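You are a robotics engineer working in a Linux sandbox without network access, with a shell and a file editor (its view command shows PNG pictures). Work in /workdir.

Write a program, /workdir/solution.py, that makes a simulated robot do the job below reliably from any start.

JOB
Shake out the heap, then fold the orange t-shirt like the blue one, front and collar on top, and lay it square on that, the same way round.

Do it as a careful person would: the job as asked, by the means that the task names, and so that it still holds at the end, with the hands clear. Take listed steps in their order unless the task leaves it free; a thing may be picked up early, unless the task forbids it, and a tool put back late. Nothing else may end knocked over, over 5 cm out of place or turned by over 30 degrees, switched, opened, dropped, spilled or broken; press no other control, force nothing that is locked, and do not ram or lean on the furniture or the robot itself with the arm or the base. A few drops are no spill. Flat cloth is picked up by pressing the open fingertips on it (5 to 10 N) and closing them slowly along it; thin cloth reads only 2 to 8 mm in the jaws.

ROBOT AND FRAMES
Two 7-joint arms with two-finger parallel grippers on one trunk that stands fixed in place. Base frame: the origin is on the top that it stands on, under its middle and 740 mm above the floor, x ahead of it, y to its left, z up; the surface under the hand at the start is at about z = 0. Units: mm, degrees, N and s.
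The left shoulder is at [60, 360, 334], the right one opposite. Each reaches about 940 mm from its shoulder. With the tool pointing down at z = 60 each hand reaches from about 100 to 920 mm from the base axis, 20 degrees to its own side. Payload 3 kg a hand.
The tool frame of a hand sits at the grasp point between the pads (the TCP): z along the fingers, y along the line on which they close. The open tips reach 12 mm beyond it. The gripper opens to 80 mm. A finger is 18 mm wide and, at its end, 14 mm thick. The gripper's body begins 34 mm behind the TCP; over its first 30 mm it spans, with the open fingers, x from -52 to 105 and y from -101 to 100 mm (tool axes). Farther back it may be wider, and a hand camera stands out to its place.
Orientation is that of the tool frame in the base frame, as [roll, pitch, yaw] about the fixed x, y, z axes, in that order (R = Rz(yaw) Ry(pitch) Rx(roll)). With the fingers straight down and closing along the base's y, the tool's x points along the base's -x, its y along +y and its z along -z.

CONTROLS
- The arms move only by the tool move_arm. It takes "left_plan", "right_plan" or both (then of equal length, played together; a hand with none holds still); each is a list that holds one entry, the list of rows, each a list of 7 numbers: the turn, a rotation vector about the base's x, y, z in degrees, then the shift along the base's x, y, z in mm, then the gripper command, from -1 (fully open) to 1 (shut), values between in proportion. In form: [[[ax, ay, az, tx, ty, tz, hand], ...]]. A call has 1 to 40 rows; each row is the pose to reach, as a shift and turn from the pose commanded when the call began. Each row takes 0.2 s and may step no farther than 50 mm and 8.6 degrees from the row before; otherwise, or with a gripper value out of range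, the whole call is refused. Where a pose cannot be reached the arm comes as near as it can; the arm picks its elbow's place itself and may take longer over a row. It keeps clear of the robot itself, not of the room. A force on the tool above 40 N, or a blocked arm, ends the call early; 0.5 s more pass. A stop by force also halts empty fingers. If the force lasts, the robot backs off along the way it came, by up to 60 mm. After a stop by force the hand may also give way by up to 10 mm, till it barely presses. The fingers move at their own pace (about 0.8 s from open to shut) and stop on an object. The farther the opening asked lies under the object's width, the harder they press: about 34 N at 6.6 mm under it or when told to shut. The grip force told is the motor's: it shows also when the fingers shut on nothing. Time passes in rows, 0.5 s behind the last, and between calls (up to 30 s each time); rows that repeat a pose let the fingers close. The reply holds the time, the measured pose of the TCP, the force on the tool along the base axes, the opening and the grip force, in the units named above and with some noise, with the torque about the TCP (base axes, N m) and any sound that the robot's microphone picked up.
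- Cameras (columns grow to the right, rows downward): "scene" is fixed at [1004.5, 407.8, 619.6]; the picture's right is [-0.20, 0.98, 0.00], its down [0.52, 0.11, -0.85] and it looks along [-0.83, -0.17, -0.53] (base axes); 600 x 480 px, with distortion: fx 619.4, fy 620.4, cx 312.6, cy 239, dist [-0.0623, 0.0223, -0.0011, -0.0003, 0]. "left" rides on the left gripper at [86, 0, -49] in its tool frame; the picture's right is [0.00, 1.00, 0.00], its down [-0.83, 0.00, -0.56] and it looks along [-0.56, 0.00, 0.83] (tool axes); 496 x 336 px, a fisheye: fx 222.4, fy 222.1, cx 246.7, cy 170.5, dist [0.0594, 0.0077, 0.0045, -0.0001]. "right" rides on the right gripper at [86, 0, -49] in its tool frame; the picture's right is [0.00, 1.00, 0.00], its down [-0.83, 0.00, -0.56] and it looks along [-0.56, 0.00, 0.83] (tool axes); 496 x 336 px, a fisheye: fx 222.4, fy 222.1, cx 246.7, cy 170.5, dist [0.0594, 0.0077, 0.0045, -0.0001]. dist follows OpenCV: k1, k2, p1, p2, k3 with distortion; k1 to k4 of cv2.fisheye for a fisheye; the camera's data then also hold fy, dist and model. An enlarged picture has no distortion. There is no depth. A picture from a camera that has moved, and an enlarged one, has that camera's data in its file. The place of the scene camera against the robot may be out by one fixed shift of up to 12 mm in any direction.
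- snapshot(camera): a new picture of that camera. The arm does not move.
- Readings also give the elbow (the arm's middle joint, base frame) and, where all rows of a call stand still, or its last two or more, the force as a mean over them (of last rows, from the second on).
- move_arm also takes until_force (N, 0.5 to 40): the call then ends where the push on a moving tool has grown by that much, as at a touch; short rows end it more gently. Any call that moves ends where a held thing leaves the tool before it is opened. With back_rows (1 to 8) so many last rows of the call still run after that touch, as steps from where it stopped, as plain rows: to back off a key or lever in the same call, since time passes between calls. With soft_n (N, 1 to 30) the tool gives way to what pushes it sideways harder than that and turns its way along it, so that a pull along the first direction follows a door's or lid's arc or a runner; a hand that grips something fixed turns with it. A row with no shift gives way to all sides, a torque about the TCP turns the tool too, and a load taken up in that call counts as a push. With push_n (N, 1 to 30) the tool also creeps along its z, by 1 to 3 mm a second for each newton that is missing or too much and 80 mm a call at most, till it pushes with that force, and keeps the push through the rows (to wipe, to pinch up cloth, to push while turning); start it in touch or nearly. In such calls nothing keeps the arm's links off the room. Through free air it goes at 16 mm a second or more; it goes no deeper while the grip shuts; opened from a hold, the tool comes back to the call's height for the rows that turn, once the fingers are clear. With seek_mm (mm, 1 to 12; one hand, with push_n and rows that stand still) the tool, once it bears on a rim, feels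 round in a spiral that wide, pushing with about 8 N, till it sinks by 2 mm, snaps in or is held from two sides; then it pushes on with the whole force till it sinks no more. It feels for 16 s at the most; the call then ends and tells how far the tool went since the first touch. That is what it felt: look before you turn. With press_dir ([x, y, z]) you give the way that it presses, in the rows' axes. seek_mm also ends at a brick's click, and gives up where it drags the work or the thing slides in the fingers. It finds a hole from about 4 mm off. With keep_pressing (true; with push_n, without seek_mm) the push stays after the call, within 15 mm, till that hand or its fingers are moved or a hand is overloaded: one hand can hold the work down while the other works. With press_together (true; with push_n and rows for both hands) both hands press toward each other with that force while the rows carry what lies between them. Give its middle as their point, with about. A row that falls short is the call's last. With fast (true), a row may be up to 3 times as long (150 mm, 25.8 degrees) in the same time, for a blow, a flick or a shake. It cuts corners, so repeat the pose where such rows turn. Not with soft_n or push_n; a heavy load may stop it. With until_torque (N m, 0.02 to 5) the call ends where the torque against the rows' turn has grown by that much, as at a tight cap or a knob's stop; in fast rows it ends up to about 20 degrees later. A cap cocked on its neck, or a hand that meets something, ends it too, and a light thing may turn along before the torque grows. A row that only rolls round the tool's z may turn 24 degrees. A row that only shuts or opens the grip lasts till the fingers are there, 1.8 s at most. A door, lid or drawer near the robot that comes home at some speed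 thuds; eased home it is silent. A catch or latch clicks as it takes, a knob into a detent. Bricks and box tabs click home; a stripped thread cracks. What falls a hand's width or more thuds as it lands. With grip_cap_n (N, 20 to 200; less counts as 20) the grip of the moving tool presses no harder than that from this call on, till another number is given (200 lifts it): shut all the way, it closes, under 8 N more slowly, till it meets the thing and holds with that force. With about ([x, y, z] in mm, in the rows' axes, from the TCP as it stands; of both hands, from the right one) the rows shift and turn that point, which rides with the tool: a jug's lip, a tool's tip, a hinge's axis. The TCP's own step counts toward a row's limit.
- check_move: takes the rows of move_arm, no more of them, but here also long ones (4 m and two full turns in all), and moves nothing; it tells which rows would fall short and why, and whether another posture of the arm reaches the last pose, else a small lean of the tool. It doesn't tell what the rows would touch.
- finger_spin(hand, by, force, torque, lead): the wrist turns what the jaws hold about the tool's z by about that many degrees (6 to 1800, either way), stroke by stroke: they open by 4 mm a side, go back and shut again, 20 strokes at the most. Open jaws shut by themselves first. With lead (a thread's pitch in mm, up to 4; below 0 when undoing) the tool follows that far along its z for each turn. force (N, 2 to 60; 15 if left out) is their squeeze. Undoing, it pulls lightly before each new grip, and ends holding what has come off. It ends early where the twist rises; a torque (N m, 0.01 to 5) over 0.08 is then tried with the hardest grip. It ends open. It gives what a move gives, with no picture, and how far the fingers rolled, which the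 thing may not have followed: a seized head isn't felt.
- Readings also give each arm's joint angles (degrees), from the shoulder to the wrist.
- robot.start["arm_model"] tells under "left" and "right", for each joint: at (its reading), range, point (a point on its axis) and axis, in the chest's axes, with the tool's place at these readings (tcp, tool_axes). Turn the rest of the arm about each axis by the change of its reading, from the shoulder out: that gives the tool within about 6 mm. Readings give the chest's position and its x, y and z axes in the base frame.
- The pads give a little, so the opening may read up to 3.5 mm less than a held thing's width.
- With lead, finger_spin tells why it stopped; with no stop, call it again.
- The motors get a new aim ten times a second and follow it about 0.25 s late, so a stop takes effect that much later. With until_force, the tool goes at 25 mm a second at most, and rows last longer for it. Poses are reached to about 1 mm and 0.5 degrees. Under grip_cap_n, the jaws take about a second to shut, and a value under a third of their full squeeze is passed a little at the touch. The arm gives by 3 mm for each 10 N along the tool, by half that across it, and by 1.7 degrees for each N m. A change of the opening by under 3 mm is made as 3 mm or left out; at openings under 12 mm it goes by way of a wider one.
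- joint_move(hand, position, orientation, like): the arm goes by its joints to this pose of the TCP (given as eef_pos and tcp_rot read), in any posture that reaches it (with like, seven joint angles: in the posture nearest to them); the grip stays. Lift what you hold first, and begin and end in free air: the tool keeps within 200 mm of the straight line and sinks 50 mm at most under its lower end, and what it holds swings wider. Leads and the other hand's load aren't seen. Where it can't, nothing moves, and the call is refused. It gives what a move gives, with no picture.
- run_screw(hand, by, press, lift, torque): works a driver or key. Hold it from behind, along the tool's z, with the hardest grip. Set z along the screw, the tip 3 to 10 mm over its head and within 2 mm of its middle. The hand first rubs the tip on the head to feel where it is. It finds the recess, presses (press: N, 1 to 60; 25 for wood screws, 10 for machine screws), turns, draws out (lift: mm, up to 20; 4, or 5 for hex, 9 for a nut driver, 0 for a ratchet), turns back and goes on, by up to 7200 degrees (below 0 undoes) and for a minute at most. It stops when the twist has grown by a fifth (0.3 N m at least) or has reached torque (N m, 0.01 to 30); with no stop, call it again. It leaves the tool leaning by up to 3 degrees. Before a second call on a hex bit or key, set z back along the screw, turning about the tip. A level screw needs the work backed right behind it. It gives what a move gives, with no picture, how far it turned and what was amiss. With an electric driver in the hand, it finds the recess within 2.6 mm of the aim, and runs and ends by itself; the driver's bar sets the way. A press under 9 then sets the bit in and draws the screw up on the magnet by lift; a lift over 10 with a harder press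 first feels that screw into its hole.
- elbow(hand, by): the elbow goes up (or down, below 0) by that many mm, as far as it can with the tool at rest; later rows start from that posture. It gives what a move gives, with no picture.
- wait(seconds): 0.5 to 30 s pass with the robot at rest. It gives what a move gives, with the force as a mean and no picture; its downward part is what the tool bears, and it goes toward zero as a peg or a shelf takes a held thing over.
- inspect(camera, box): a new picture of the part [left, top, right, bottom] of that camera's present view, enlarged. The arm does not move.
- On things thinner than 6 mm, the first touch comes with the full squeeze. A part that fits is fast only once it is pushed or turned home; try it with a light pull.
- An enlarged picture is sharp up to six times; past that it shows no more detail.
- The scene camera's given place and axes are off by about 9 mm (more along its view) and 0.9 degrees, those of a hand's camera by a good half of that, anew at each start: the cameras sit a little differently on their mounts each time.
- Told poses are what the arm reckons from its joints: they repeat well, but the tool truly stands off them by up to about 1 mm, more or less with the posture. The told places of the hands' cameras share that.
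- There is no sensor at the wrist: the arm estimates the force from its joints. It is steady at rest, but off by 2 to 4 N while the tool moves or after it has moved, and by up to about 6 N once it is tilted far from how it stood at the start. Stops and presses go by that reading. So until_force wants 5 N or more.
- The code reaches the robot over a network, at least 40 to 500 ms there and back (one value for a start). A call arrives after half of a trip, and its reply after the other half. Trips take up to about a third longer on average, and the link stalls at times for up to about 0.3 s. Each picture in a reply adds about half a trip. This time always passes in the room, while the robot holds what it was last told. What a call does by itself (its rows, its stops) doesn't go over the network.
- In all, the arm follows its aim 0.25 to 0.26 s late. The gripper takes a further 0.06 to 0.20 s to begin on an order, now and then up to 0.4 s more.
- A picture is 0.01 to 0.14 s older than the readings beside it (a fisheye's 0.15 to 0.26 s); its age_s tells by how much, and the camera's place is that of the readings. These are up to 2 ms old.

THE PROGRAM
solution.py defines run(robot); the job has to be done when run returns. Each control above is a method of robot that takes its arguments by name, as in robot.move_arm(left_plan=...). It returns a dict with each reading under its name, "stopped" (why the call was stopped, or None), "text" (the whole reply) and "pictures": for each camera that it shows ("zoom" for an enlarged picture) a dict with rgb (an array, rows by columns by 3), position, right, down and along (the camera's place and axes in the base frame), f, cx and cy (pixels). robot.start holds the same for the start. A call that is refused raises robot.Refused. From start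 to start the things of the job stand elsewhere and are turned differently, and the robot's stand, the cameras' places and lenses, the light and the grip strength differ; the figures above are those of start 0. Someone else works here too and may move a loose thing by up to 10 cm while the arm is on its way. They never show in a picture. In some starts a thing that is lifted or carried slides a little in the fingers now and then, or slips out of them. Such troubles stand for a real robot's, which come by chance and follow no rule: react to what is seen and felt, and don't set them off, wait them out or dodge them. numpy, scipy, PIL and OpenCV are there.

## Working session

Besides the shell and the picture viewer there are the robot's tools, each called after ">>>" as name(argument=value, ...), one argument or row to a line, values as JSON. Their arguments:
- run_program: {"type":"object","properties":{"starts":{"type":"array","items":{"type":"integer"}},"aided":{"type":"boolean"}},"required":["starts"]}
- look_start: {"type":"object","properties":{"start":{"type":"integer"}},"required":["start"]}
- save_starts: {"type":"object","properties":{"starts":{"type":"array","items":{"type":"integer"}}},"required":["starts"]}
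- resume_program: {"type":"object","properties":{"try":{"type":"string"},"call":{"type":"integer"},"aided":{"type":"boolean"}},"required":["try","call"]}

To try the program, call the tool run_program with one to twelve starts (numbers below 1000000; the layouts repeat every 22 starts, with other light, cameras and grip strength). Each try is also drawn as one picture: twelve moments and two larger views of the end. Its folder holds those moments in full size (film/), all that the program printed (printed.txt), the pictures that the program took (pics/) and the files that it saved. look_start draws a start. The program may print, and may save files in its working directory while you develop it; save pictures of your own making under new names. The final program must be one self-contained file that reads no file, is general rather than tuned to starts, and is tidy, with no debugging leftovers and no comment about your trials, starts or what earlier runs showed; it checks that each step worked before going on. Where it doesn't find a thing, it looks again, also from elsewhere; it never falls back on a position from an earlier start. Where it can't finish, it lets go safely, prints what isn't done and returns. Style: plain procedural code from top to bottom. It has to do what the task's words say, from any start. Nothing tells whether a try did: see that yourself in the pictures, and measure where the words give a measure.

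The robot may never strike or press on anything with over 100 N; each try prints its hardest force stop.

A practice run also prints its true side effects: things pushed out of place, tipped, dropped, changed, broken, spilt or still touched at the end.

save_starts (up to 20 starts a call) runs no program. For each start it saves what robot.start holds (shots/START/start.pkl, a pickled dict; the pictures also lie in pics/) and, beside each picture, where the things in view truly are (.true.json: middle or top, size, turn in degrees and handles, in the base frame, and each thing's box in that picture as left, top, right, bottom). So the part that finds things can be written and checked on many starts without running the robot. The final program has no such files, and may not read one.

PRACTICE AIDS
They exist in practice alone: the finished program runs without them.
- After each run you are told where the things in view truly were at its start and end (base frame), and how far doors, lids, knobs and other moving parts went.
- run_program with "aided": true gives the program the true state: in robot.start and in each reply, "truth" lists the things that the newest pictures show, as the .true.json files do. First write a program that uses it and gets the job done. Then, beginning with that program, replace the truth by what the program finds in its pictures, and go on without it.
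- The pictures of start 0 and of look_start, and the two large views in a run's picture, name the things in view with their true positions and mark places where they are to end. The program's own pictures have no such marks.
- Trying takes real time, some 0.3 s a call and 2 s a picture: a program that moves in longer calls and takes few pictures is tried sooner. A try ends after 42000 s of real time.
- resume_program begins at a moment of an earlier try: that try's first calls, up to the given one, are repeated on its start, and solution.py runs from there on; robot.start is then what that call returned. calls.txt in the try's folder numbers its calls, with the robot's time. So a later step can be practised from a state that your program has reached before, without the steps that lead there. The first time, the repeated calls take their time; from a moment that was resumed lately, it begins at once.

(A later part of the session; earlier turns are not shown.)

```bash
cd /workdir && cat dev/parts/3_*.py
```

```text
# ---------------------------------------------------------------- seeing

def camera_axes(picture):
    return np.array([picture["right"], picture["down"], picture["along"]], float).T


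def corrected(picture):
    """The picture with its camera's place and axes put right."""
    error, axes = scene["camera_error"][HANDS.index(picture["hand"])], camera_axes(picture)
    right, down, along = (axes @ Rotation.from_rotvec(error[3:], degrees=True).as_matrix()).T
    return {**picture, "position": picture["position"] + axes @ error[:3], "right": right, "down": down, "along": along}


def from_above(picture, z, grid=GRID):
    """The logarithm of a hand camera's colours at the grid's places; nan where it does not see them."""
    x, y, depth = np.moveaxis((in_space(grid, z) - picture["position"]) @ camera_axes(picture), -1, 0)
    angle = np.arctan2(np.hypot(x, y), depth)
    spread = angle * np.polyval([*picture["dist"][3::-1], 1], angle**2) / (np.hypot(x, y) + 1e-9)
    u, v = picture["cx"] + picture["f"] * x * spread, picture["cy"] + picture["fy"] * y * spread
    rgb = cv2.GaussianBlur(picture["rgb"].astype("f4"), (0, 0), 0.6)
    colours = np.log(cv2.remap(rgb, u.astype("f4"), v.astype("f4"), cv2.INTER_LINEAR) + 4)
    clear_of_fingers = v < picture["cy"] + 58 + picture["shut"] * np.clip(1.3 * (abs(u - picture["cx"]) - 45), 0, 55)
    colours[~(clear_of_fingers & (v > 1) & (u > 1) & (u < rgb.shape[1] - 2) & (angle < 1.02))] = np.nan
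    return colours


def warmth(colours):
    return colours[..., 0] - colours[..., 2]


def redness(colours):
    return colours[..., 0] - 1.5 * colours[..., 1] + 0.5 * colours[..., 2]


def pale(colours):
    warm = cv2.GaussianBlur(warmth(colours), (0, 0), 0.7)
    return cleaned((warm < 0.55) & (warm > -0.05) & ~grown(warm < -0.2, 8), 4)


def disc(mm):
    return cv2.getStructuringElement(cv2.MORPH_ELLIPSE, (2 * round(mm / CELL) + 1,) * 2)


def grown(mask, mm):
    return cv2.dilate(mask.astype("u1"), disc(mm)) > 0


def cleaned(mask, mm):
    return cv2.morphologyEx(mask.astype("u1"), cv2.MORPH_OPEN, disc(mm)) > 0


def value_at(image, p):
    cell = (np.asarray(p) - GRID[0, 0]) / CELL
    return image[np.clip(np.rint(cell.real).astype(int), 0, GRID.shape[0] - 1),
                 np.clip(np.rint(cell.imag).astype(int), 0, GRID.shape[1] - 1)]


def area(mask):
    return mask.sum() * CELL**2


def blobs(mask):
    """The mask's separate parts with their holes filled, the largest first."""
    contours = cv2.findContours(mask.astype("u1"), cv2.RETR_EXTERNAL, cv2.CHAIN_APPROX_NONE)[0]
    return [cv2.drawContours(np.zeros(mask.shape, "u1"), [c], 0, 1, -1) > 0
            for c in sorted(contours, key=cv2.contourArea, reverse=True)[:4]]


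def even_outline(corners, smooth=1):
    """Points about 6 mm apart along a closed polygon, with their outward normals."""
    corners = np.r_[corners, corners[0]]
    way = np.r_[0, np.cumsum(abs(np.diff(corners)))]
    points = np.interp(np.linspace(0, way[-1], max(int(way[-1] / 6), 8), endpoint=False), way, corners)
    normals = unit(np.roll(points, -smooth) - np.roll(points, smooth)) / 1j
    return points, normals * np.sign((points.conj() * normals).real.sum())


def outline(mask):
    contour = max(cv2.findContours(mask.astype("u1"), cv2.RETR_EXTERNAL, cv2.CHAIN_APPROX_NONE)[0], key=len)
    points, normals = even_outline(GRID[contour[:, 0, 1], contour[:, 0, 0]], 2)
    return points + normals * CELL / 2, normals


def pattern(half):
    """The points and normals of a symmetric piece of outline that is open at its near end."""
    corners = mirrored(half)
    points, normals = even_outline(corners)
    return part_of((points, normals), (abs(points.real - corners[-1].real) > 1) | (abs(points.imag) > corners[-1].imag))


def part_of(edge, chosen):
    return edge[0][chosen], edge[1][chosen]


def misfit(edge, model, frame):
    """Distances between seen points (rows) and model points (columns); large where they face apart."""
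    facing = (edge[1][:, None] / (model[1] * frame[1])).real
    return abs(edge[0][:, None] - place(frame, model[0])) + 100 * over(0.85 - facing)


def refine(edge, model, frame):
    """Slides and turns the frame till the model lies on the nearest parts of the seen edge."""
    origin, direction = frame
    for reach in (16, 12, 9, 7, 5, 5):
        distances = misfit(edge, model, (origin, direction))
        nearest, weight = distances.argmin(1), np.exp(-(distances.min(1) / reach) ** 2 / 4)
        points, normals = place((origin, direction), model[0][nearest]), model[1][nearest] * direction
        pivot = np.average(points, weights=weight + 1e-9)
        slopes = np.c_[normals.real, normals.imag, (1j * (points - pivot) / normals).real / 100] * weight[:, None]
        gaps = ((edge[0] - points) / normals).real * weight
        x, y, turn = np.linalg.solve(slopes.T @ slopes + 0.3 * np.eye(3), slopes.T @ gaps)
        origin = pivot + x + 1j * y + (origin - pivot) * np.exp(1j * turn / 100)
        direction = direction * np.exp(1j * turn / 100)
    return origin, direction


def fits(edge, model, directions, count):
    """Frames in which the model lies on much of the seen edge, found by voting."""
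    found, middle = [], edge[0].mean()
    for direction in directions:
        i, j = np.nonzero((edge[1][:, None] / (model[1] * direction)).real > 0.96)
        cells = (edge[0][i] - model[0][j] * direction - middle) / 6 + 100 + 100j
        votes = np.histogram2d(cells.real, cells.imag, 200, [[0, 200]] * 2)[0]
        votes = cv2.GaussianBlur(votes, (0, 0), 1)
        x, y = np.unravel_index(votes.argmax(), votes.shape)
        found.append((votes.max(), middle + 6 * (x - 99.5 + 1j * (y - 99.5)), direction))
    peaks = []
    for _, origin, direction in sorted(found, key=lambda f: -f[0]):
        if all(abs(origin - o) + 200 * abs(direction - d) > 60 for o, d in peaks):
            peaks.append((origin, direction))
    return [refine(edge, model, frame) for frame in peaks[:count]]


def matched(edge, model, frame, tolerance=8):
    """For each model point, how well (0 to 1) the seen edge runs through it."""
    return np.exp(-(over(misfit(edge, model, frame).min(0) - 3) / tolerance) ** 2)


def grain_matches(pictures):
    """Pairs of rays (two picture numbers, two directions in their cameras) that meet the same wood grain."""
    grains = []
    for picture in pictures:
        colours = from_above(picture, 0)
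        wood = (warmth(colours) > 0.35) & (redness(colours) < 0.27)
        grey = np.nan_to_num(colours.mean(-1), nan=4)
        grain = cv2.GaussianBlur(grey, (0, 0), 0.5) - cv2.GaussianBlur(grey, (0, 0), 4)
        grain /= np.sqrt(cv2.GaussianBlur(grain**2, (0, 0), 8) + 1e-4)
        wood &= (abs(GRID.real - 380) < 430) & (abs(GRID.imag) < 680)
        grains.append((np.clip(128 + 45 * grain, 0, 255).astype("u1"), ~grown(~wood, 28)))
    pairs = []
    for i, j in zip(*np.triu_indices(len(pictures), 1)):
        both = (grains[i][1] & grains[j][1]).astype("u1")
        spots = cv2.goodFeaturesToTrack(grains[i][0], 150, 0.01, 12, mask=both, blockSize=15)
        for u, v in [] if spots is None else spots[:, 0].astype(int):
            window, patch = grains[j][0][v - 21:v + 22, u - 21:u + 22], grains[i][0][v - 13:v + 14, u - 13:u + 14]
            score = cv2.matchTemplate(window, patch, cv2.TM_CCOEFF_NORMED)
            a, b = np.unravel_index(score.argmax(), score.shape)
            if score[a, b] < 0.55 or min(a, b) < 1 or max(a, b) > 15:
                continue
            peak = score[a - 1:a + 2, b - 1:b + 2]
            da, db = np.gradient(peak)
            mixed = (da[1, 2] - da[1, 0]) / 2
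            bend = [[np.diff(peak[:, 1], 2)[0], mixed], [mixed, np.diff(peak[1], 2)[0]]]
            if np.linalg.eigvalsh(bend).max() < -0.015:
                shift = CELL * flat([a - 8, b - 8] - np.linalg.solve(bend, [da[1, 1], db[1, 1]]))
                rays = [(in_space(p, 0) - pictures[k]["position"]) @ camera_axes(pictures[k])
                        for k, p in ((i, GRID[v, u]), (j, GRID[v, u] + shift))]
                pairs.append([i, j, *rays[0], *rays[1]])
    return np.array(pairs).reshape(-1, 8)


def calibrate(pictures):
    """Finds how the hand cameras sit on their mounts, so that all pictures agree on the table's grain."""
    def disagreement(error, pairs, scale):
        scene["camera_error"] = error.reshape(2, 6)
        views = [corrected(p) for p in pictures]
        places, axes = np.array([v["position"] for v in views]), np.array([camera_axes(v) for v in views])
        hits = []
        for k, ray in ((pairs[:, 0].astype(int), pairs[:, 2:5]), (pairs[:, 1].astype(int), pairs[:, 5:])):
            ray = np.einsum("nij,nj->ni", axes[k], ray)
            hits.append(places[k, :2] - ray[:, :2] * places[k, 2:] / ray[:, 2:])
        return np.r_[(hits[0] - hits[1]).ravel() / scale, error / np.tile([4, 4, 6, 0.5, 0.5, 0.5], 2)]

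    scene["camera_error"] = np.zeros((2, 6))
    for scale in (3, 1):
        pairs = grain_matches([corrected(p) for p in pictures])
        best = least_squares(disagreement, scene["camera_error"].ravel(), loss="cauchy", args=(pairs, scale))
        scene["camera_error"] = best.x.reshape(2, 6)


def median_seen(views):
    """The median over the views that see a place; 0 where none does."""
    views = np.sort(views, 0)
    count = np.isfinite(views).sum(0, keepdims=True)
    middle = [np.take_along_axis(views, k, 0)[0] for k in (over(count - 1) // 2, count // 2)]
    return np.nan_to_num(np.mean(middle, 0))


def find_pile(pictures):
    """Finds the blue shirt, its height from the pictures' parallax and its collar from outline and seam."""
    model, guess = even_outline(mirrored(FOLDED)), 30
    views = [from_above(p, guess) for p in pictures]
    best = (0.6, None)
    for blob in blobs(cleaned(median_seen([warmth(v) for v in views]) < -0.1, 10)):
        edge = outline(blob)
        for frame in fits(edge, model, heading(np.arange(0, 360, 5)), 1):
            best = max(best, (matched(edge, model, frame).mean(), blob), key=lambda b: b[0])
    if best[1] is None:
        return False
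    near = grown(best[1], 25)
    whole = [k for k, v in enumerate(views) if np.isfinite(v[near]).all()
             and 0.85 < area(near & (warmth(v) < -0.1)) / area(best[1]) < 1.2]
    if not whole:
        return False
    slopes, places = [[0, 0, 0.05]], [0.05 * guess]
    for k in whole:
        middle, eye = GRID[near & (warmth(views[k]) < -0.1)].mean(), np.array(pictures[k]["position"])
        lean = (flat(eye) - middle) / (eye[2] - guess)
        slopes += [[1, 0, -lean.real], [0, 1, -lean.imag]]
        places += [(middle - lean * guess).real, (middle - lean * guess).imag]
    x, y, z = np.linalg.lstsq(slopes, places, rcond=None)[0]
    scene["pile_top"] = z + 13
    colours = median_seen([from_above(pictures[k], z + 8) for k in whole])
    edge = outline(blobs(cleaned(near & (warmth(colours) < -0.1), 10))[0])
    grey = cv2.GaussianBlur(colours.mean(-1), (0, 0), 1)

    def likeness(frame):
        seam = value_at(grey, place(frame, COLLAR - 14)) - value_at(grey, place(frame, COLLAR))
        return matched(edge, model, frame, 4).mean() + 3 * np.median(seam)

    first = fits(edge, model, heading(np.arange(0, 360, 5)), 1)[0]
    scene["pile"] = max((refine(edge, model, (x + 1j * y, first[1] * 1j**k)) for k in range(4)), key=likeness)
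    return True


def find_table(pictures):
    """Finds the table's four edges. One that does not show clearly is put just beyond what stands on it."""
    slopes = []
    for colours in (from_above(p, 0) for p in pictures):
        tints = cv2.GaussianBlur(np.dstack([warmth(colours), 2 * redness(colours), colours.mean(-1) / 2]), (0, 0), 1.3)
        slopes.append(np.gradient(tints, CELL, axis=(0, 1)))
    slope = flat(np.moveaxis(median_seen(slopes), 0, -1))
    strength = length(abs(slope))[..., 0]
    steep = strength > 0.002
    weight = np.minimum(strength[steep] / 0.006, 1) * CELL**2 / 12
    slope, points = slope[steep] / strength[steep][:, None], GRID[steep]
    standing = np.r_[list(SHOULDER.values()), place(scene["pile"], mirrored(FOLDED))]

    def edge_toward(normal):
        nearest = (standing / normal).real.max()
        beyond = (points / normal).real - nearest
        square_on = ((slope / normal).real ** 2).sum(1) ** 2
        lengths = np.bincount((beyond[beyond > 0] / 4).astype(int), (weight * square_on)[beyond > 0], 400)
        lengths = np.convolve(lengths, np.ones(3), "same") - np.convolve(lengths, np.ones(21) / 7, "same")
        return lengths.max(), nearest + (4 * lengths.argmax() + 2 if lengths.max() > 280 else 45)

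    def sides(angle):
        return np.array([edge_toward(heading(angle) * 1j**k) for k in range(4)])

    angle = max(np.arange(0, 90, 1.5), key=lambda a: sides(a)[:, 0].sum())
    angle = max(angle + np.arange(-1, 1.1, 0.5), key=lambda a: sides(a)[:, 0].sum())
    scene["table"] = heading(angle) * 1j ** np.arange(4), sides(angle)[:, 1]


def follow_pile(pictures):
    """Keeps the pile's place up to date from as much of its edge as shows."""
    points, normals = [], []
    for picture in pictures:
        colours = from_above(picture, scene["pile_top"] - 5)
        blue = cleaned((warmth(colours) < -0.1) & (abs(GRID - scene["pile"][0]) < 260), 5)
        blue &= outside(scene["table"], GRID) < 20
        for blob in blobs(blue):
            p, n = outline(blob)
            beside = value_at(colours, p + 9 * n)
            free = (redness(beside) < scene["wood"] + 0.1) & (warmth(beside) > 0.5) & (area(blob) > 1500)
            points, normals = np.r_[points, p[free]], np.r_[normals, n[free]]
    if len(points) > 40:
        edge, model = (points, normals), even_outline(mirrored(FOLDED))
        frames = fits(edge, model, scene["pile"][1] * heading(np.arange(-40, 41, 5)), 1)
        frames.append(refine(edge, model, scene["pile"]))
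        shares = [matched(edge, model, frame, 4).mean() for frame in frames]
        if max(shares) > 0.45:
            scene["pile"] = frames[int(shares[1] > shares[0] - 0.1)]


def find_shirt(colours):
    """What a view from above shows of the orange shirt, or None."""
    on_table = (outside(scene["table"], GRID) < -3) & (abs(GRID) > 70)
    for h in HANDS:
        on_table &= abs(GRID - SHOULDER[h]) > 105
    red, warm = (cv2.GaussianBlur(tint(colours), (0, 0), 0.7) for tint in (redness, warmth))
    wood = on_table & (warm > 0.5) & (red < 0.27)
    if area(wood) < 5000:
        return None
    scene["wood"] = np.median(red[wood])
    orange = cleaned(on_table & (red > scene["wood"] + 0.125) & (warm > red + 0.33), 2.5)
    parts = blobs(orange)
    if not parts or area(parts[0]) < 4000:
        return None
    near = grown(parts[0], 40)
    daisy = pale(colours) & near & (outside(convex_sides(GRID[orange & near]), GRID) < 0)
    mask = blobs(orange | grown(daisy, 4))[0]
    return {"mask": mask, "edge": outline(mask), "print": GRID[daisy & mask], "middle": GRID[mask].mean(),
            "whole": np.isfinite(red[grown(mask, 10)]).all()}


def eye(p, z, yaw, tilt=22):
    """The pose that puts a hand's camera at this place, looking nearly straight down."""
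    poses = pose(p, z, yaw, tilt * heading(yaw), 80)
    poses[..., :3] -= CAMERA @ tool_axes(poses)
    return poses


def snap(hands):
    now["robot"].wait(seconds=0.5)
    return [{**now["robot"].snapshot(camera=h)["pictures"][h], "hand": h, "shut": h in shut_hands()} for h in hands]


def survey(turn=0):
    """Looks over the whole table from six places; gives the middle of the orange shirt, or None."""
    pictures = []
    for p, z, yaw, tilt in ((400 + 200j, 620, 0, 22), (430 + 400j, 500, -80, 22), (520 + 230j, 520, -165, 30)):
        travel({h: eye(p.real + 1j * SIDE[h] * (p.imag + 2 * turn), z, SIDE[h] * (yaw + turn), tilt) for h in HANDS})
        pictures += snap(HANDS)
    calibrate(pictures)
    pictures = [corrected(p) for p in pictures]
    if not find_pile(pictures):
        return None
    find_table(pictures)
    shirt = find_shirt(median_seen([from_above(p, 4) for p in pictures]))
    return shirt and shirt["middle"]


def glance(p, z=520):
    """Looks down on p with an empty hand; gives what shows of the shirt, or None."""
    choices = []
    for h in HANDS:
        if h not in shut_hands():
            poses = eye(p, z, -90 * SIDE[h] + np.arange(-120, 121, 15))
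            effort = abs(poses[:, 3] - now[h][3]) + abs(p - SHOULDER[h]) - 30 * np.minimum(room({h: poses}), 25)
            effort += 40 * abs(lean_of(leaned(h, poses)) - lean_of(poses))
            choices.append((effort.min(), h, poses[effort.argmin()]))
    _, h, goal = min(choices, key=lambda c: c[0])
    travel({h: goal})
    picture = corrected(snap([h])[0])
    follow_pile([picture])
    shirt = find_shirt(from_above(picture, height(p) + 18 if scene["lay"][0] in ("folded", "carried") else height(GRID) + 4))
    if shirt:
        scene["shirt"] = shirt["middle"]
    return shirt


def look():
    """Looks at the shirt where it is thought to lie, and again till all of it is in view."""
    for z in (540, 580, 620):
        shirt = glance(scene["shirt"], z)
        if shirt and shirt["whole"]:
            break
    return shirt
```

```bash
cd /workdir && cat dev/parts/4_*.py dev/parts/5_*.py
```

```text
# ---------------------------------------------------------------- handling cloth

def holding(hands, middle, z, angle, span=0, roll=10):
    """Poses of shut hands that stand span apart along angle, with their cameras outward.

    The wrists of hands that are close together roll apart, unless the arm is bent too sharply for that.
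    """
    poses = {}
    for h in hands:
        outward = SIDE[h] * heading(angle)
        p = middle + outward * span / 2
        lean = (len(hands) == 2) * (np.asarray(span) < 200) * np.clip((abs(p - SHOULDER[h]) + z - 390) / 8, 0, roll)
        poses[h] = pose(p, np.maximum(z, height(p, 5) + 22), angle - 90 - 90 * SIDE[h], outward * lean)
    return poses


def descent(h, grip, opening, inward, levels):
    """Poses so far above a pinch, with the jaws open and the finger on the inward side over the grip."""
    p = flat(grip) - inward * opening / 2
    lean = lean_of(leaned(h, pose(p, PINCH_Z, grip[..., 3], lean_of(grip))))
    z = PINCH_Z + 0.15 * abs(lean) + scene["pile_top"] * (off_pile(p) < -5)
    return pose(p[..., None], z[..., None] + levels, grip[..., 3:4], lean[..., None], opening)


def pinch_room(grips, opening, inward=0):
    return room({h: descent(h, grip, opening, inward, [135, 60, 0]) for h, grip in grips.items()}).min(-1)


def holds(h, least=0.7):
    return h in shut_hands() and least < now["reply"][h + "_opening"]


def check_hold(hands):
    for h in hands:
        if not holds(h):
            raise RuntimeError(f"the {h} hand holds no cloth")


def pinch(grips, opening, inward=0, least=1.5):
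    """Presses the open fingertips on the cloth and shuts them slowly; the one on the inward side stands still."""
    above = {h: descent(h, grip, opening, inward, [135, 42]) for h, grip in grips.items()}
    middle = np.mean([flat(p) for p in [*grips.values(), *(now[h] for h in shut_hands())]])
    aside = {h: unit(flat(grip) - middle) * over(150 - abs(flat(grip) - middle)) for h, grip in grips.items()}
    if pinch_room(grips, opening, inward) < -8:
        raise RuntimeError("no room for the pinch")
    travel({h: way[0] + pose(aside[h], 0, 0) for h, way in above.items()})
    go(above, 100)
    gaps = np.r_[np.linspace(opening, 12, 5), 0, 0]
    for h, grip in grips.items():
        on_pile = above[h][1, 2] > 80
        way = descent(h, grip, opening, inward, [25, 20, 15, 10, 6, 4, 2] + [0, -2, -4] * int(on_pile))
        deeper = 0
        for _ in range(3):
            go({h: way}, may_stop=True, anyway=True, until_force=9 if on_pile else 12)
            z = max(way[-1, 2] - 2, now["reply"][h + "_eef_pos"][2] - 2.2) - deeper
            go({h: pose(flat(grip) - inward * gaps / 2, z + (gaps == 0), grip[3], lean_of(way[-1]), gaps)}, may_stop=True, anyway=True)
            if holds(h, least) or z > way[6, 2] + 14:
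                break
            deeper += -1 if now["reply"]["stopped"] else 0.6
            go({h: pose(flat(now[h]), now[h][2] + np.array([4, 4, 4]), grip[3], lean_of(now[h]), opening)}, anyway=True)
    check_hold(grips)


def let_go(hands, toward, opening, stroke=0, climb=0):
    """Opens with one finger standing still, strokes the cloth's edge flat and rises."""
    shifts = toward * (opening * np.array([0.25] + [0.5] * 6) + stroke * np.array([0, 0, 0, 0.5, 1, 1, 1]))
    rises = np.array([0, 0, 0, climb / 2, climb, 50, 110])
    gaps = opening * np.array([0.5] + [1] * 6)
    keep = [0, 1, 2, 3, 4, 5, 6] if stroke > 20 else [0, 1, 2, 4, 5, 6] if stroke else [0, 1, 2, 5, 6]
    go({h: pose(flat(now[h]) + shifts, now[h][2] + rises, now[h][3], lean_of(now[h]), gaps)[keep] for h in hands}, anyway=True)


def rise(h):
    """Lifts an open hand off the cloth, away from the other hand and the trunk."""
    aside = np.r_[0, 70 * heading(np.arange(0, 360, 45))]
    ways = pose(flat(now[h]) + np.outer(aside, [0, 1]), now[h][2] + np.array([45, 120]), now[h][3], lean_of(now[h]), 34)
    go({h: ways[np.argmax(np.minimum(room({h: ways[:, 1]}, now), 70) - abs(aside) / 10)]}, 70, anyway=True)


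def set_down(hands):
    """Lowers what these hands hold, opens them and lifts them clear."""
    ways = {}
    for h in hands:
        low = min(now[h][2], height(flat(now[h])) + 45)
        lean = unit(lean_of(now[h])) * min(abs(lean_of(now[h])), 12) * (abs(flat(now["left"] - now["right"])) < 200)
        ways[h] = pose(flat(now[h]), low, now[h][3], lean, np.array([0, 34, 34, 34]))
    if ways:
        if room(rows_through(ways, 45), now).min() < 0:
            travel({})
        go(ways, anyway=True)
    for h in ways:
        rise(h)


def lift(goals, speed):
    """Peels the held shirt off what it lies on and takes it to these poses. It must not drag over the pile."""
    start, end = (np.mean([flat(poses[h]) for h in goals]) for poses in (now, goals))
    along, choices = scene["shirt"] - start, []
    for peel in (1.2, 0.8, 0.4, 0) if off_pile(start + along * np.arange(3)).min() < -10 else (0.4, 0):
        middle = start + peel * along * np.array([0.2, 0.75, 1, 0.5, 0]) + (end - start) * np.array([0, 0, 0, 0.5, 1])
        for share in np.array([[0, 0.1, 0.4, 0.7, 1], [0.2, 0.7, 1, 1, 1]]):
            ways = {}
            for h, goal in goals.items():
                first, last = flat(now[h]) - start + 1e-6, flat(goal) - end + 1e-6
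                ways[h] = now[h] + np.outer(share, goal - now[h])
                z = now[h][2] + (goal[2] - now[h][2]) * np.array([0.15, 0.5, 1, 1, 1])
                ways[h][:, :3] = in_space(middle + first * (last / first) ** share, z)
            choices.append((min(room(rows_through(ways, speed), now)[1:].min(), -2), ways))
    go(max(choices, key=lambda c: c[0])[1], speed)
    check_hold(goals)


def recover(keep_hold):
    """After a hitch: opens the hands and lifts them clear. One that holds the shirt up may keep it."""
    now["reply"] = now["robot"].wait(seconds=0.5)
    take_bearings(HANDS)
    keeper = [h for h in HANDS if keep_hold and holds(h) and now[h][2] > 120][:1]
    holders = [] if keeper else list(filter(holds, HANDS))
    for h in HANDS:
        try:
            if h in keeper:
                scene["shirt"] = flat(now[h])
            elif h not in holders and (now[h][6] == 0 or now[h][2] < 120):
                go({h: pose(flat(now[h]), now[h][2] + np.zeros(3), now[h][3], lean_of(now[h]), 34)}, anyway=True)
                rise(h)
            if h == HANDS[-1]:
                set_down(holders)
        except (RuntimeError, now["robot"].Refused) as hitch:
            print("while letting go:", hitch)


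# ---------------------------------------------------------------- choosing places

def awkward(h, p):
    """How hard it is for this hand to work at p."""
    reach = abs(p - SHOULDER[h])
    cramped = over(310 - reach) + 2 * over(280 - reach) + 3 * over(260 - abs(p - SHOULDER[OTHER[h]]))
    return cramped + over(reach - 680) + over(170 - np.real(p))


def pair_cost(frame, spot):
    """How hard it is to work with the left hand at this spot of the frame and the right one opposite."""
    askew = abs(np.angle(frame[1], deg=True))
    return awkward("left", place(frame, spot)) + awkward("right", place(frame, np.conj(spot))) + askew / 4


def crowding(frame, half, mind_pile=True):
    """The cost of a cloth of this half outline reaching onto the pile, against the arms or over the table's edge."""
    free = [-outside(scene["table"], GRID) - 5] + [abs(GRID - s) - 105 for s in SHOULDER.values()]
    free += [off_pile(GRID) - 15] * mind_pile
    rim = even_outline(mirrored(half))[0]
    points = place((frame[0][:, None], frame[1][:, None]), np.r_[rim[::4], (rim[::12] + rim.mean()) / 2, rim.mean()])
    depth = over(-value_at(np.min(free, 0), points)).max(1)
    return 5 * depth + depth**2 / 4


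def spots(xs, ys, angles, lengths=0):
    """Every combination of a place, a direction and a length."""
    return [a.ravel() for a in np.meshgrid(xs[:, None] + 1j * ys, heading(angles), lengths)]


def cheapest(cost, margin):
    """The index of the cheapest candidate that leaves the arms room (margin gives that)."""
    for chunk in np.argsort(cost)[:1600].reshape(-1, 40):
        spare = margin(chunk)
        if spare.max() > 6:
            return chunk[np.argmin(cost[chunk] + over(20 - spare) + 1e4 * (spare <= 6))]
    raise RuntimeError("no room to lay the shirt")


# ---------------------------------------------------------------- shaking out

def shake_and_lay(hands, frame, laid, cost, drop, span=0, halt=999):
    """Lifts the held shirt, shakes it and lays its free end out flat; the hands keep their hold.

    The cheapest of the candidates is taken and given back: frame is where the free end comes to lie,
    pointing away from the hands, laid is how far they have room to draw back and drop how high they begin.
    """
    def way(k):
        away, far = frame[1][k, None], laid[k, None]
        back = np.minimum(far, [-20, -65, 25, -20, 5, 110, halt, 999])
        z = (drop + 0 * laid)[k, None] - back + [95, 95, 95, 50, 0, 0, 0, 0]
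        z[..., -1] = 30 if halt < 999 else 45
        spans = span - over(span - HEM_SPAN) * np.array([0, 0, 0, 0, 0, 0.7, 1, 1])
        angle = pair_angle(away * (1j if len(hands) == 2 else -SIDE[hands[0]]))
        return holding(hands, frame[0][k, None] - away * back, z, angle, spans)

    k = cheapest(cost, lambda k: (room(way(k), PARK) + [0, 10, 10, 0, 0, 0, 0, 0]).min(-1))
    ways = way(k)
    scene["lay"] = None, None
    travel({})
    lift({h: p[0] for h, p in ways.items()}, 90)
    go({h: p[[2, 1] * 3 + [0] * 5] for h, p in ways.items()}, 135)
    go({h: p[3:-1] for h, p in ways.items()})
    scene["shirt"] = frame[0][k] - frame[1][k] * min(laid[k], 300) / 2
    check_hold(hands)
    return (frame[0][k], frame[1][k]), laid[k]


def lay_in_line(h):
    """Lays the shirt that hangs from this hand in a line, with its lowest tip toward the other hand."""
    end, away, laid = spots(np.arange(160, 401, 20), SIDE[h] * np.arange(20, 261, 20),
                            -90 * SIDE[h] + np.arange(-45, 46, 7.5), 270)
    frame = (end + away * laid, away)
    cost = crowding(frame, [100 + 70j, -300 + 70j]) / 2 + 2 * awkward(OTHER[h], place(frame, 66)) + awkward(h, end) / 2
    cost += abs(frame[0] - 280 + 50j * SIDE[h]) / 3
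    return shake_and_lay([h], frame, laid, cost, TIP_DROP)[0]


def toward_trunk(lengths, aside):
    """Candidates for a lay with both hands that ends before the trunk: frames, lengths and costs."""
    end, away, laid = spots(np.arange(110, 321, 15), np.arange(-aside, aside + 1, 15), np.arange(-45, 46, 7.5), lengths)
    return (end + away * laid, away), laid, lengths.max() - laid + 0.15 * pair_cost((end, away), 130j)


def look_ahead(lay):
    """What the two hands that hold the shirt see of its laid end, each on its side; the strip between is filled in."""
    q, hand = local(lay, GRID), local(lay, flat(now["left"]))
    grid = place(lay, q.real + 1j * np.where(q.imag > 0, 1, -1) * np.maximum(abs(q.imag), 45))
    left, right = (from_above(corrected(p), height(grid) + 4, grid) for p in snap(HANDS))
    colours = np.where(q.imag[..., None] * hand.imag > 0, left, right)
    colours[q.real < hand.real + 25] = np.nan
    return find_shirt(colours)


def lay_by_tips(span):
    """Lays out what hangs below the two held tips; gives the frame of that and what the hands see of it."""
    frame, laid, cost = toward_trunk(np.array([120, 135, 150]), 90)
    cost += crowding(frame, [28, 28 + 150j, -90 + 170j, -190 + 170j]) + pair_cost(frame, -30 + 128j)
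    cost += 2 * abs(np.angle(frame[1], deg=True)) + abs(frame[0].imag) / 2
    lay = shake_and_lay(HANDS, frame, laid, cost, TIPS_DROP, span)[0]
    return lay, look_ahead(lay)


def hem_lays():
    """Candidates for a lay by the hem: frames, lengths, costs and drops. If need be, the chest lies on the pile."""
    frame, laid, cost = toward_trunk(np.arange(HEM_ROOM - 135, HEM_ROOM + 1, 15), 150)
    half = [-55, 8 + 72j, -35 + 195j, -90 + 230j, -170 + 195j, -250 + 145j]
    cost += pair_cost(frame, -160 + 62j) + pair_cost(frame, -40 + 62j)
    for h in HANDS:
        hem = place(frame, 55 - laid + 62j * SIDE[h])
        cost += 5 * over(305 - abs(hem - SHOULDER[h])) + 5 * over(108 - abs(hem - 70 * frame[1]))
    for sleeve in (-102 + 170j, -102 - 170j):
        cost += np.minimum(*(awkward(h, place(frame, sleeve)) for h in HANDS))
    beside = crowding(frame, half) + 1.3 * over(30 - off_pile(frame[0]))
    upon = crowding(frame, half, False) + PILE_COST
    for side in (1j, -1j):
        waist, sleeve = (off_pile(place(frame, PILE_SLIDE + spot)) for spot in (-150 + 62 * side, -100 + 125 * side))
        upon += 3 * over(34 - abs(waist - 6)) + 2 * over(26 - sleeve)
    return frame, laid, cost + np.minimum(beside, upon), HEM_DROP + scene["pile_top"] * (upon < beside)


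def lay_by_hem(grips, inward):
    """Takes the hem's corners and lays the whole shirt out with its collar away from the robot."""
    pinch(grips, 28, inward)
    lay, laid = shake_and_lay(HANDS, *hem_lays(), HEM_SPAN, 220)
    taut = HEM_DROP - 22 - 0.7 * height(place(lay, -35), 5)
    back = min(laid - 12, taut)
    ends = holding(HANDS, place(lay, -np.array([back, laid])), 30, pair_angle(1j * lay[1]), HEM_SPAN)
    for h, (end, last) in ends.items():
        lean = lean_of(leaned(h, last))
        ends[h] = pose(flat(end), 20 + 0.42 * abs(lean), end[3], lean)
    go(ends)
    let_go(HANDS, -lay[1], 24, min(laid - 12 - back, 48))
    scene["lay"] = "by the hem", lay


def best_grip(h, spot, inward):
    """A grip for this spot, across the inward direction if there is room for that, and its margin."""
    grips = holding([h], spot, 0, GRIP_ANGLES)
    spare = pinch_room(grips, 40)
    k = np.argmax(np.minimum(spare, 20) - abs(GRIP_ANGLES - 90) / 30 + 5 * abs((heading(GRIP_ANGLES) / inward).real))
    return {h: grips[h][k]}, spare[k]


def take(hands, spot, inward):
    """Pinches this spot with the first of these hands that has room; gives that hand."""
    for h in hands:
        grip, spare = best_grip(h, spot, inward)
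        if spare > 0:
            pinch(grip, 40)
            return h
    raise RuntimeError("the shirt is out of reach")


def just_inside(shirt, tip):
    """A spot on the cloth just inside this point of its outline, and the direction that leads there."""
    inward = unit(GRID[shirt["mask"] & (abs(GRID - tip) < 45)].mean() - tip)
    return tip + 24 * inward, inward


def outermost(shirt, frame, around, outward, within):
    """The outline's outermost point near this place of the frame."""
    points = local(frame, shirt["edge"][0])
    return shirt["edge"][0][np.argmax((points / outward).real - 100 * over(abs(points - around) - within))]


def best_fit(shirt, model, directions):
    frame = fits(shirt["edge"], model, directions, 1)[0]
    return matched(shirt["edge"], model, frame).mean(), frame


def face_up(shirt, around):
    return np.sum(abs(shirt["print"] - around) < 70) * CELL**2 > 600


def edge_along(shirt, frame, start, direction):
    """How far the cloth reaches from a point of the frame in this direction."""
    steps = np.arange(0, 400.0)
    on_cloth = value_at(shirt["mask"], place(frame, start + direction * steps))
    return steps[on_cloth.argmin()]


def pair_grips(shirt, frame, asides, inset):
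    """Grips for both hands at these places across the frame, just inside the far edge, and their inward direction."""
    left, right = (place(frame, 1j * s - 70 - inset + edge_along(shirt, frame, 1j * s - 70, 1)) for s in asides)
    return holding(HANDS, (left + right) / 2, 0, pair_angle(left - right), abs(left - right)), 1j * unit(left - right)


def hem_fit(shirt, lay):
    return best_fit(shirt, pattern(HEM), lay[1] * heading(np.arange(-36, 37, 3)))


def flat_hem(shirt, lay):
    """The grips for the hem's corners and their inward direction, if the hem lies flat there; else None."""
    share, frame = hem_fit(shirt, lay)
    if share < 0.8 or area(shirt["mask"]) < 39000:
        return None
    asides = [side * (np.clip(edge_along(shirt, frame, -24, 1j * side), 125, 160) - 18) for side in (1, -1)]
    grips, inward = pair_grips(shirt, frame, asides, 32)
    return (grips, inward) if pinch_room(grips, 28, inward) > -3 else None


def nearest_first(spot):
    return sorted(HANDS, key=lambda h: awkward(h, spot) + abs(spot - SHOULDER[h]) / 20)


def take_tip(shirt, merit):
    """Takes the shirt by the point of its outline with the most merit, if that is a sound place to pinch."""
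    points, normals = shirt["edge"]
    inside = points - 24 * normals
    unsound = over(outside(scene["table"], points) + 30) + 3 * over(40 - abs(off_pile(inside) - 5))
    unsound += np.minimum(*(awkward(h, inside) for h in HANDS))
    luck = now["dice"].uniform(0, 1 + 40 * scene["hitches"], len(points))
    spot, inward = just_inside(shirt, points[np.argmax(merit - unsound + luck)])
    take(nearest_first(spot), spot, inward)


def take_sleeve(shirt, frame, crosswise):
    """Takes the shirt that lies in this frame by a sleeve. Taken crosswise, it will come to lie the other side up."""
    choices = []
    for h in HANDS:
        side = 1j * SIDE[h] * (-1 if crosswise else 1)
        spot, inward = just_inside(shirt, outermost(shirt, frame, -120 + 185 * side, side, 70))
        choices.append((min(best_grip(h, spot, inward)[1], 20) + abs(local(frame, spot).imag) / 5, h, spot, inward))
    _, h, spot, inward = max(choices, key=lambda c: c[0])
    take([h], spot, inward)


def pass_on(h):
    """Lays out the shirt that hangs from this hand and takes its lowest tip. If both then hold a tip, goes on with both."""
    line = lay_in_line(h)
    shirt = glance(line[0])
    if shirt is None:
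        raise RuntimeError("the shirt is out of sight")
    tip = outermost(shirt, line, -80, 1, 220)
    spot, inward = just_inside(shirt, tip)
    if local(line, tip).real > -15 and best_grip(OTHER[h], spot, inward)[1] > 0:
        return spread(take([OTHER[h]], spot, inward))
    set_down([h])
    take(nearest_first(spot), spot, inward)


def spread(newest):
    """Trades the two held tips for the corners that hang lowest, till the hem lies flat before the hands."""
    span = TIPS_SPAN
    for trades in range(4):
        lay, shirt = lay_by_tips(span)
        if shirt is None:
            break
        if hem_fit(shirt, lay)[0] > 0.75:
            set_down(HANDS)
            return scene.update(lay=("by two tips", lay))
        points = local(lay, shirt["edge"][0])
        corner = np.argmax(points.real + 0.55 * abs(points.imag) - 9 * over(-105 - points.real))
        h = HANDS[int(points[corner].imag < 0)]
        spot, inward = just_inside(shirt, shirt["edge"][0][corner])
        if trades == 3 or best_grip(h, spot, inward)[1] <= 0:
            break
        set_down([h])
        newest = take([h], spot, inward)
        between = np.hypot(TIPS_DROP + points[corner].real - 24, span / 2 + abs(points[corner].imag))
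        span = np.clip(between - 30, 200, TIPS_SPAN)
    set_down([OTHER[newest]])
```

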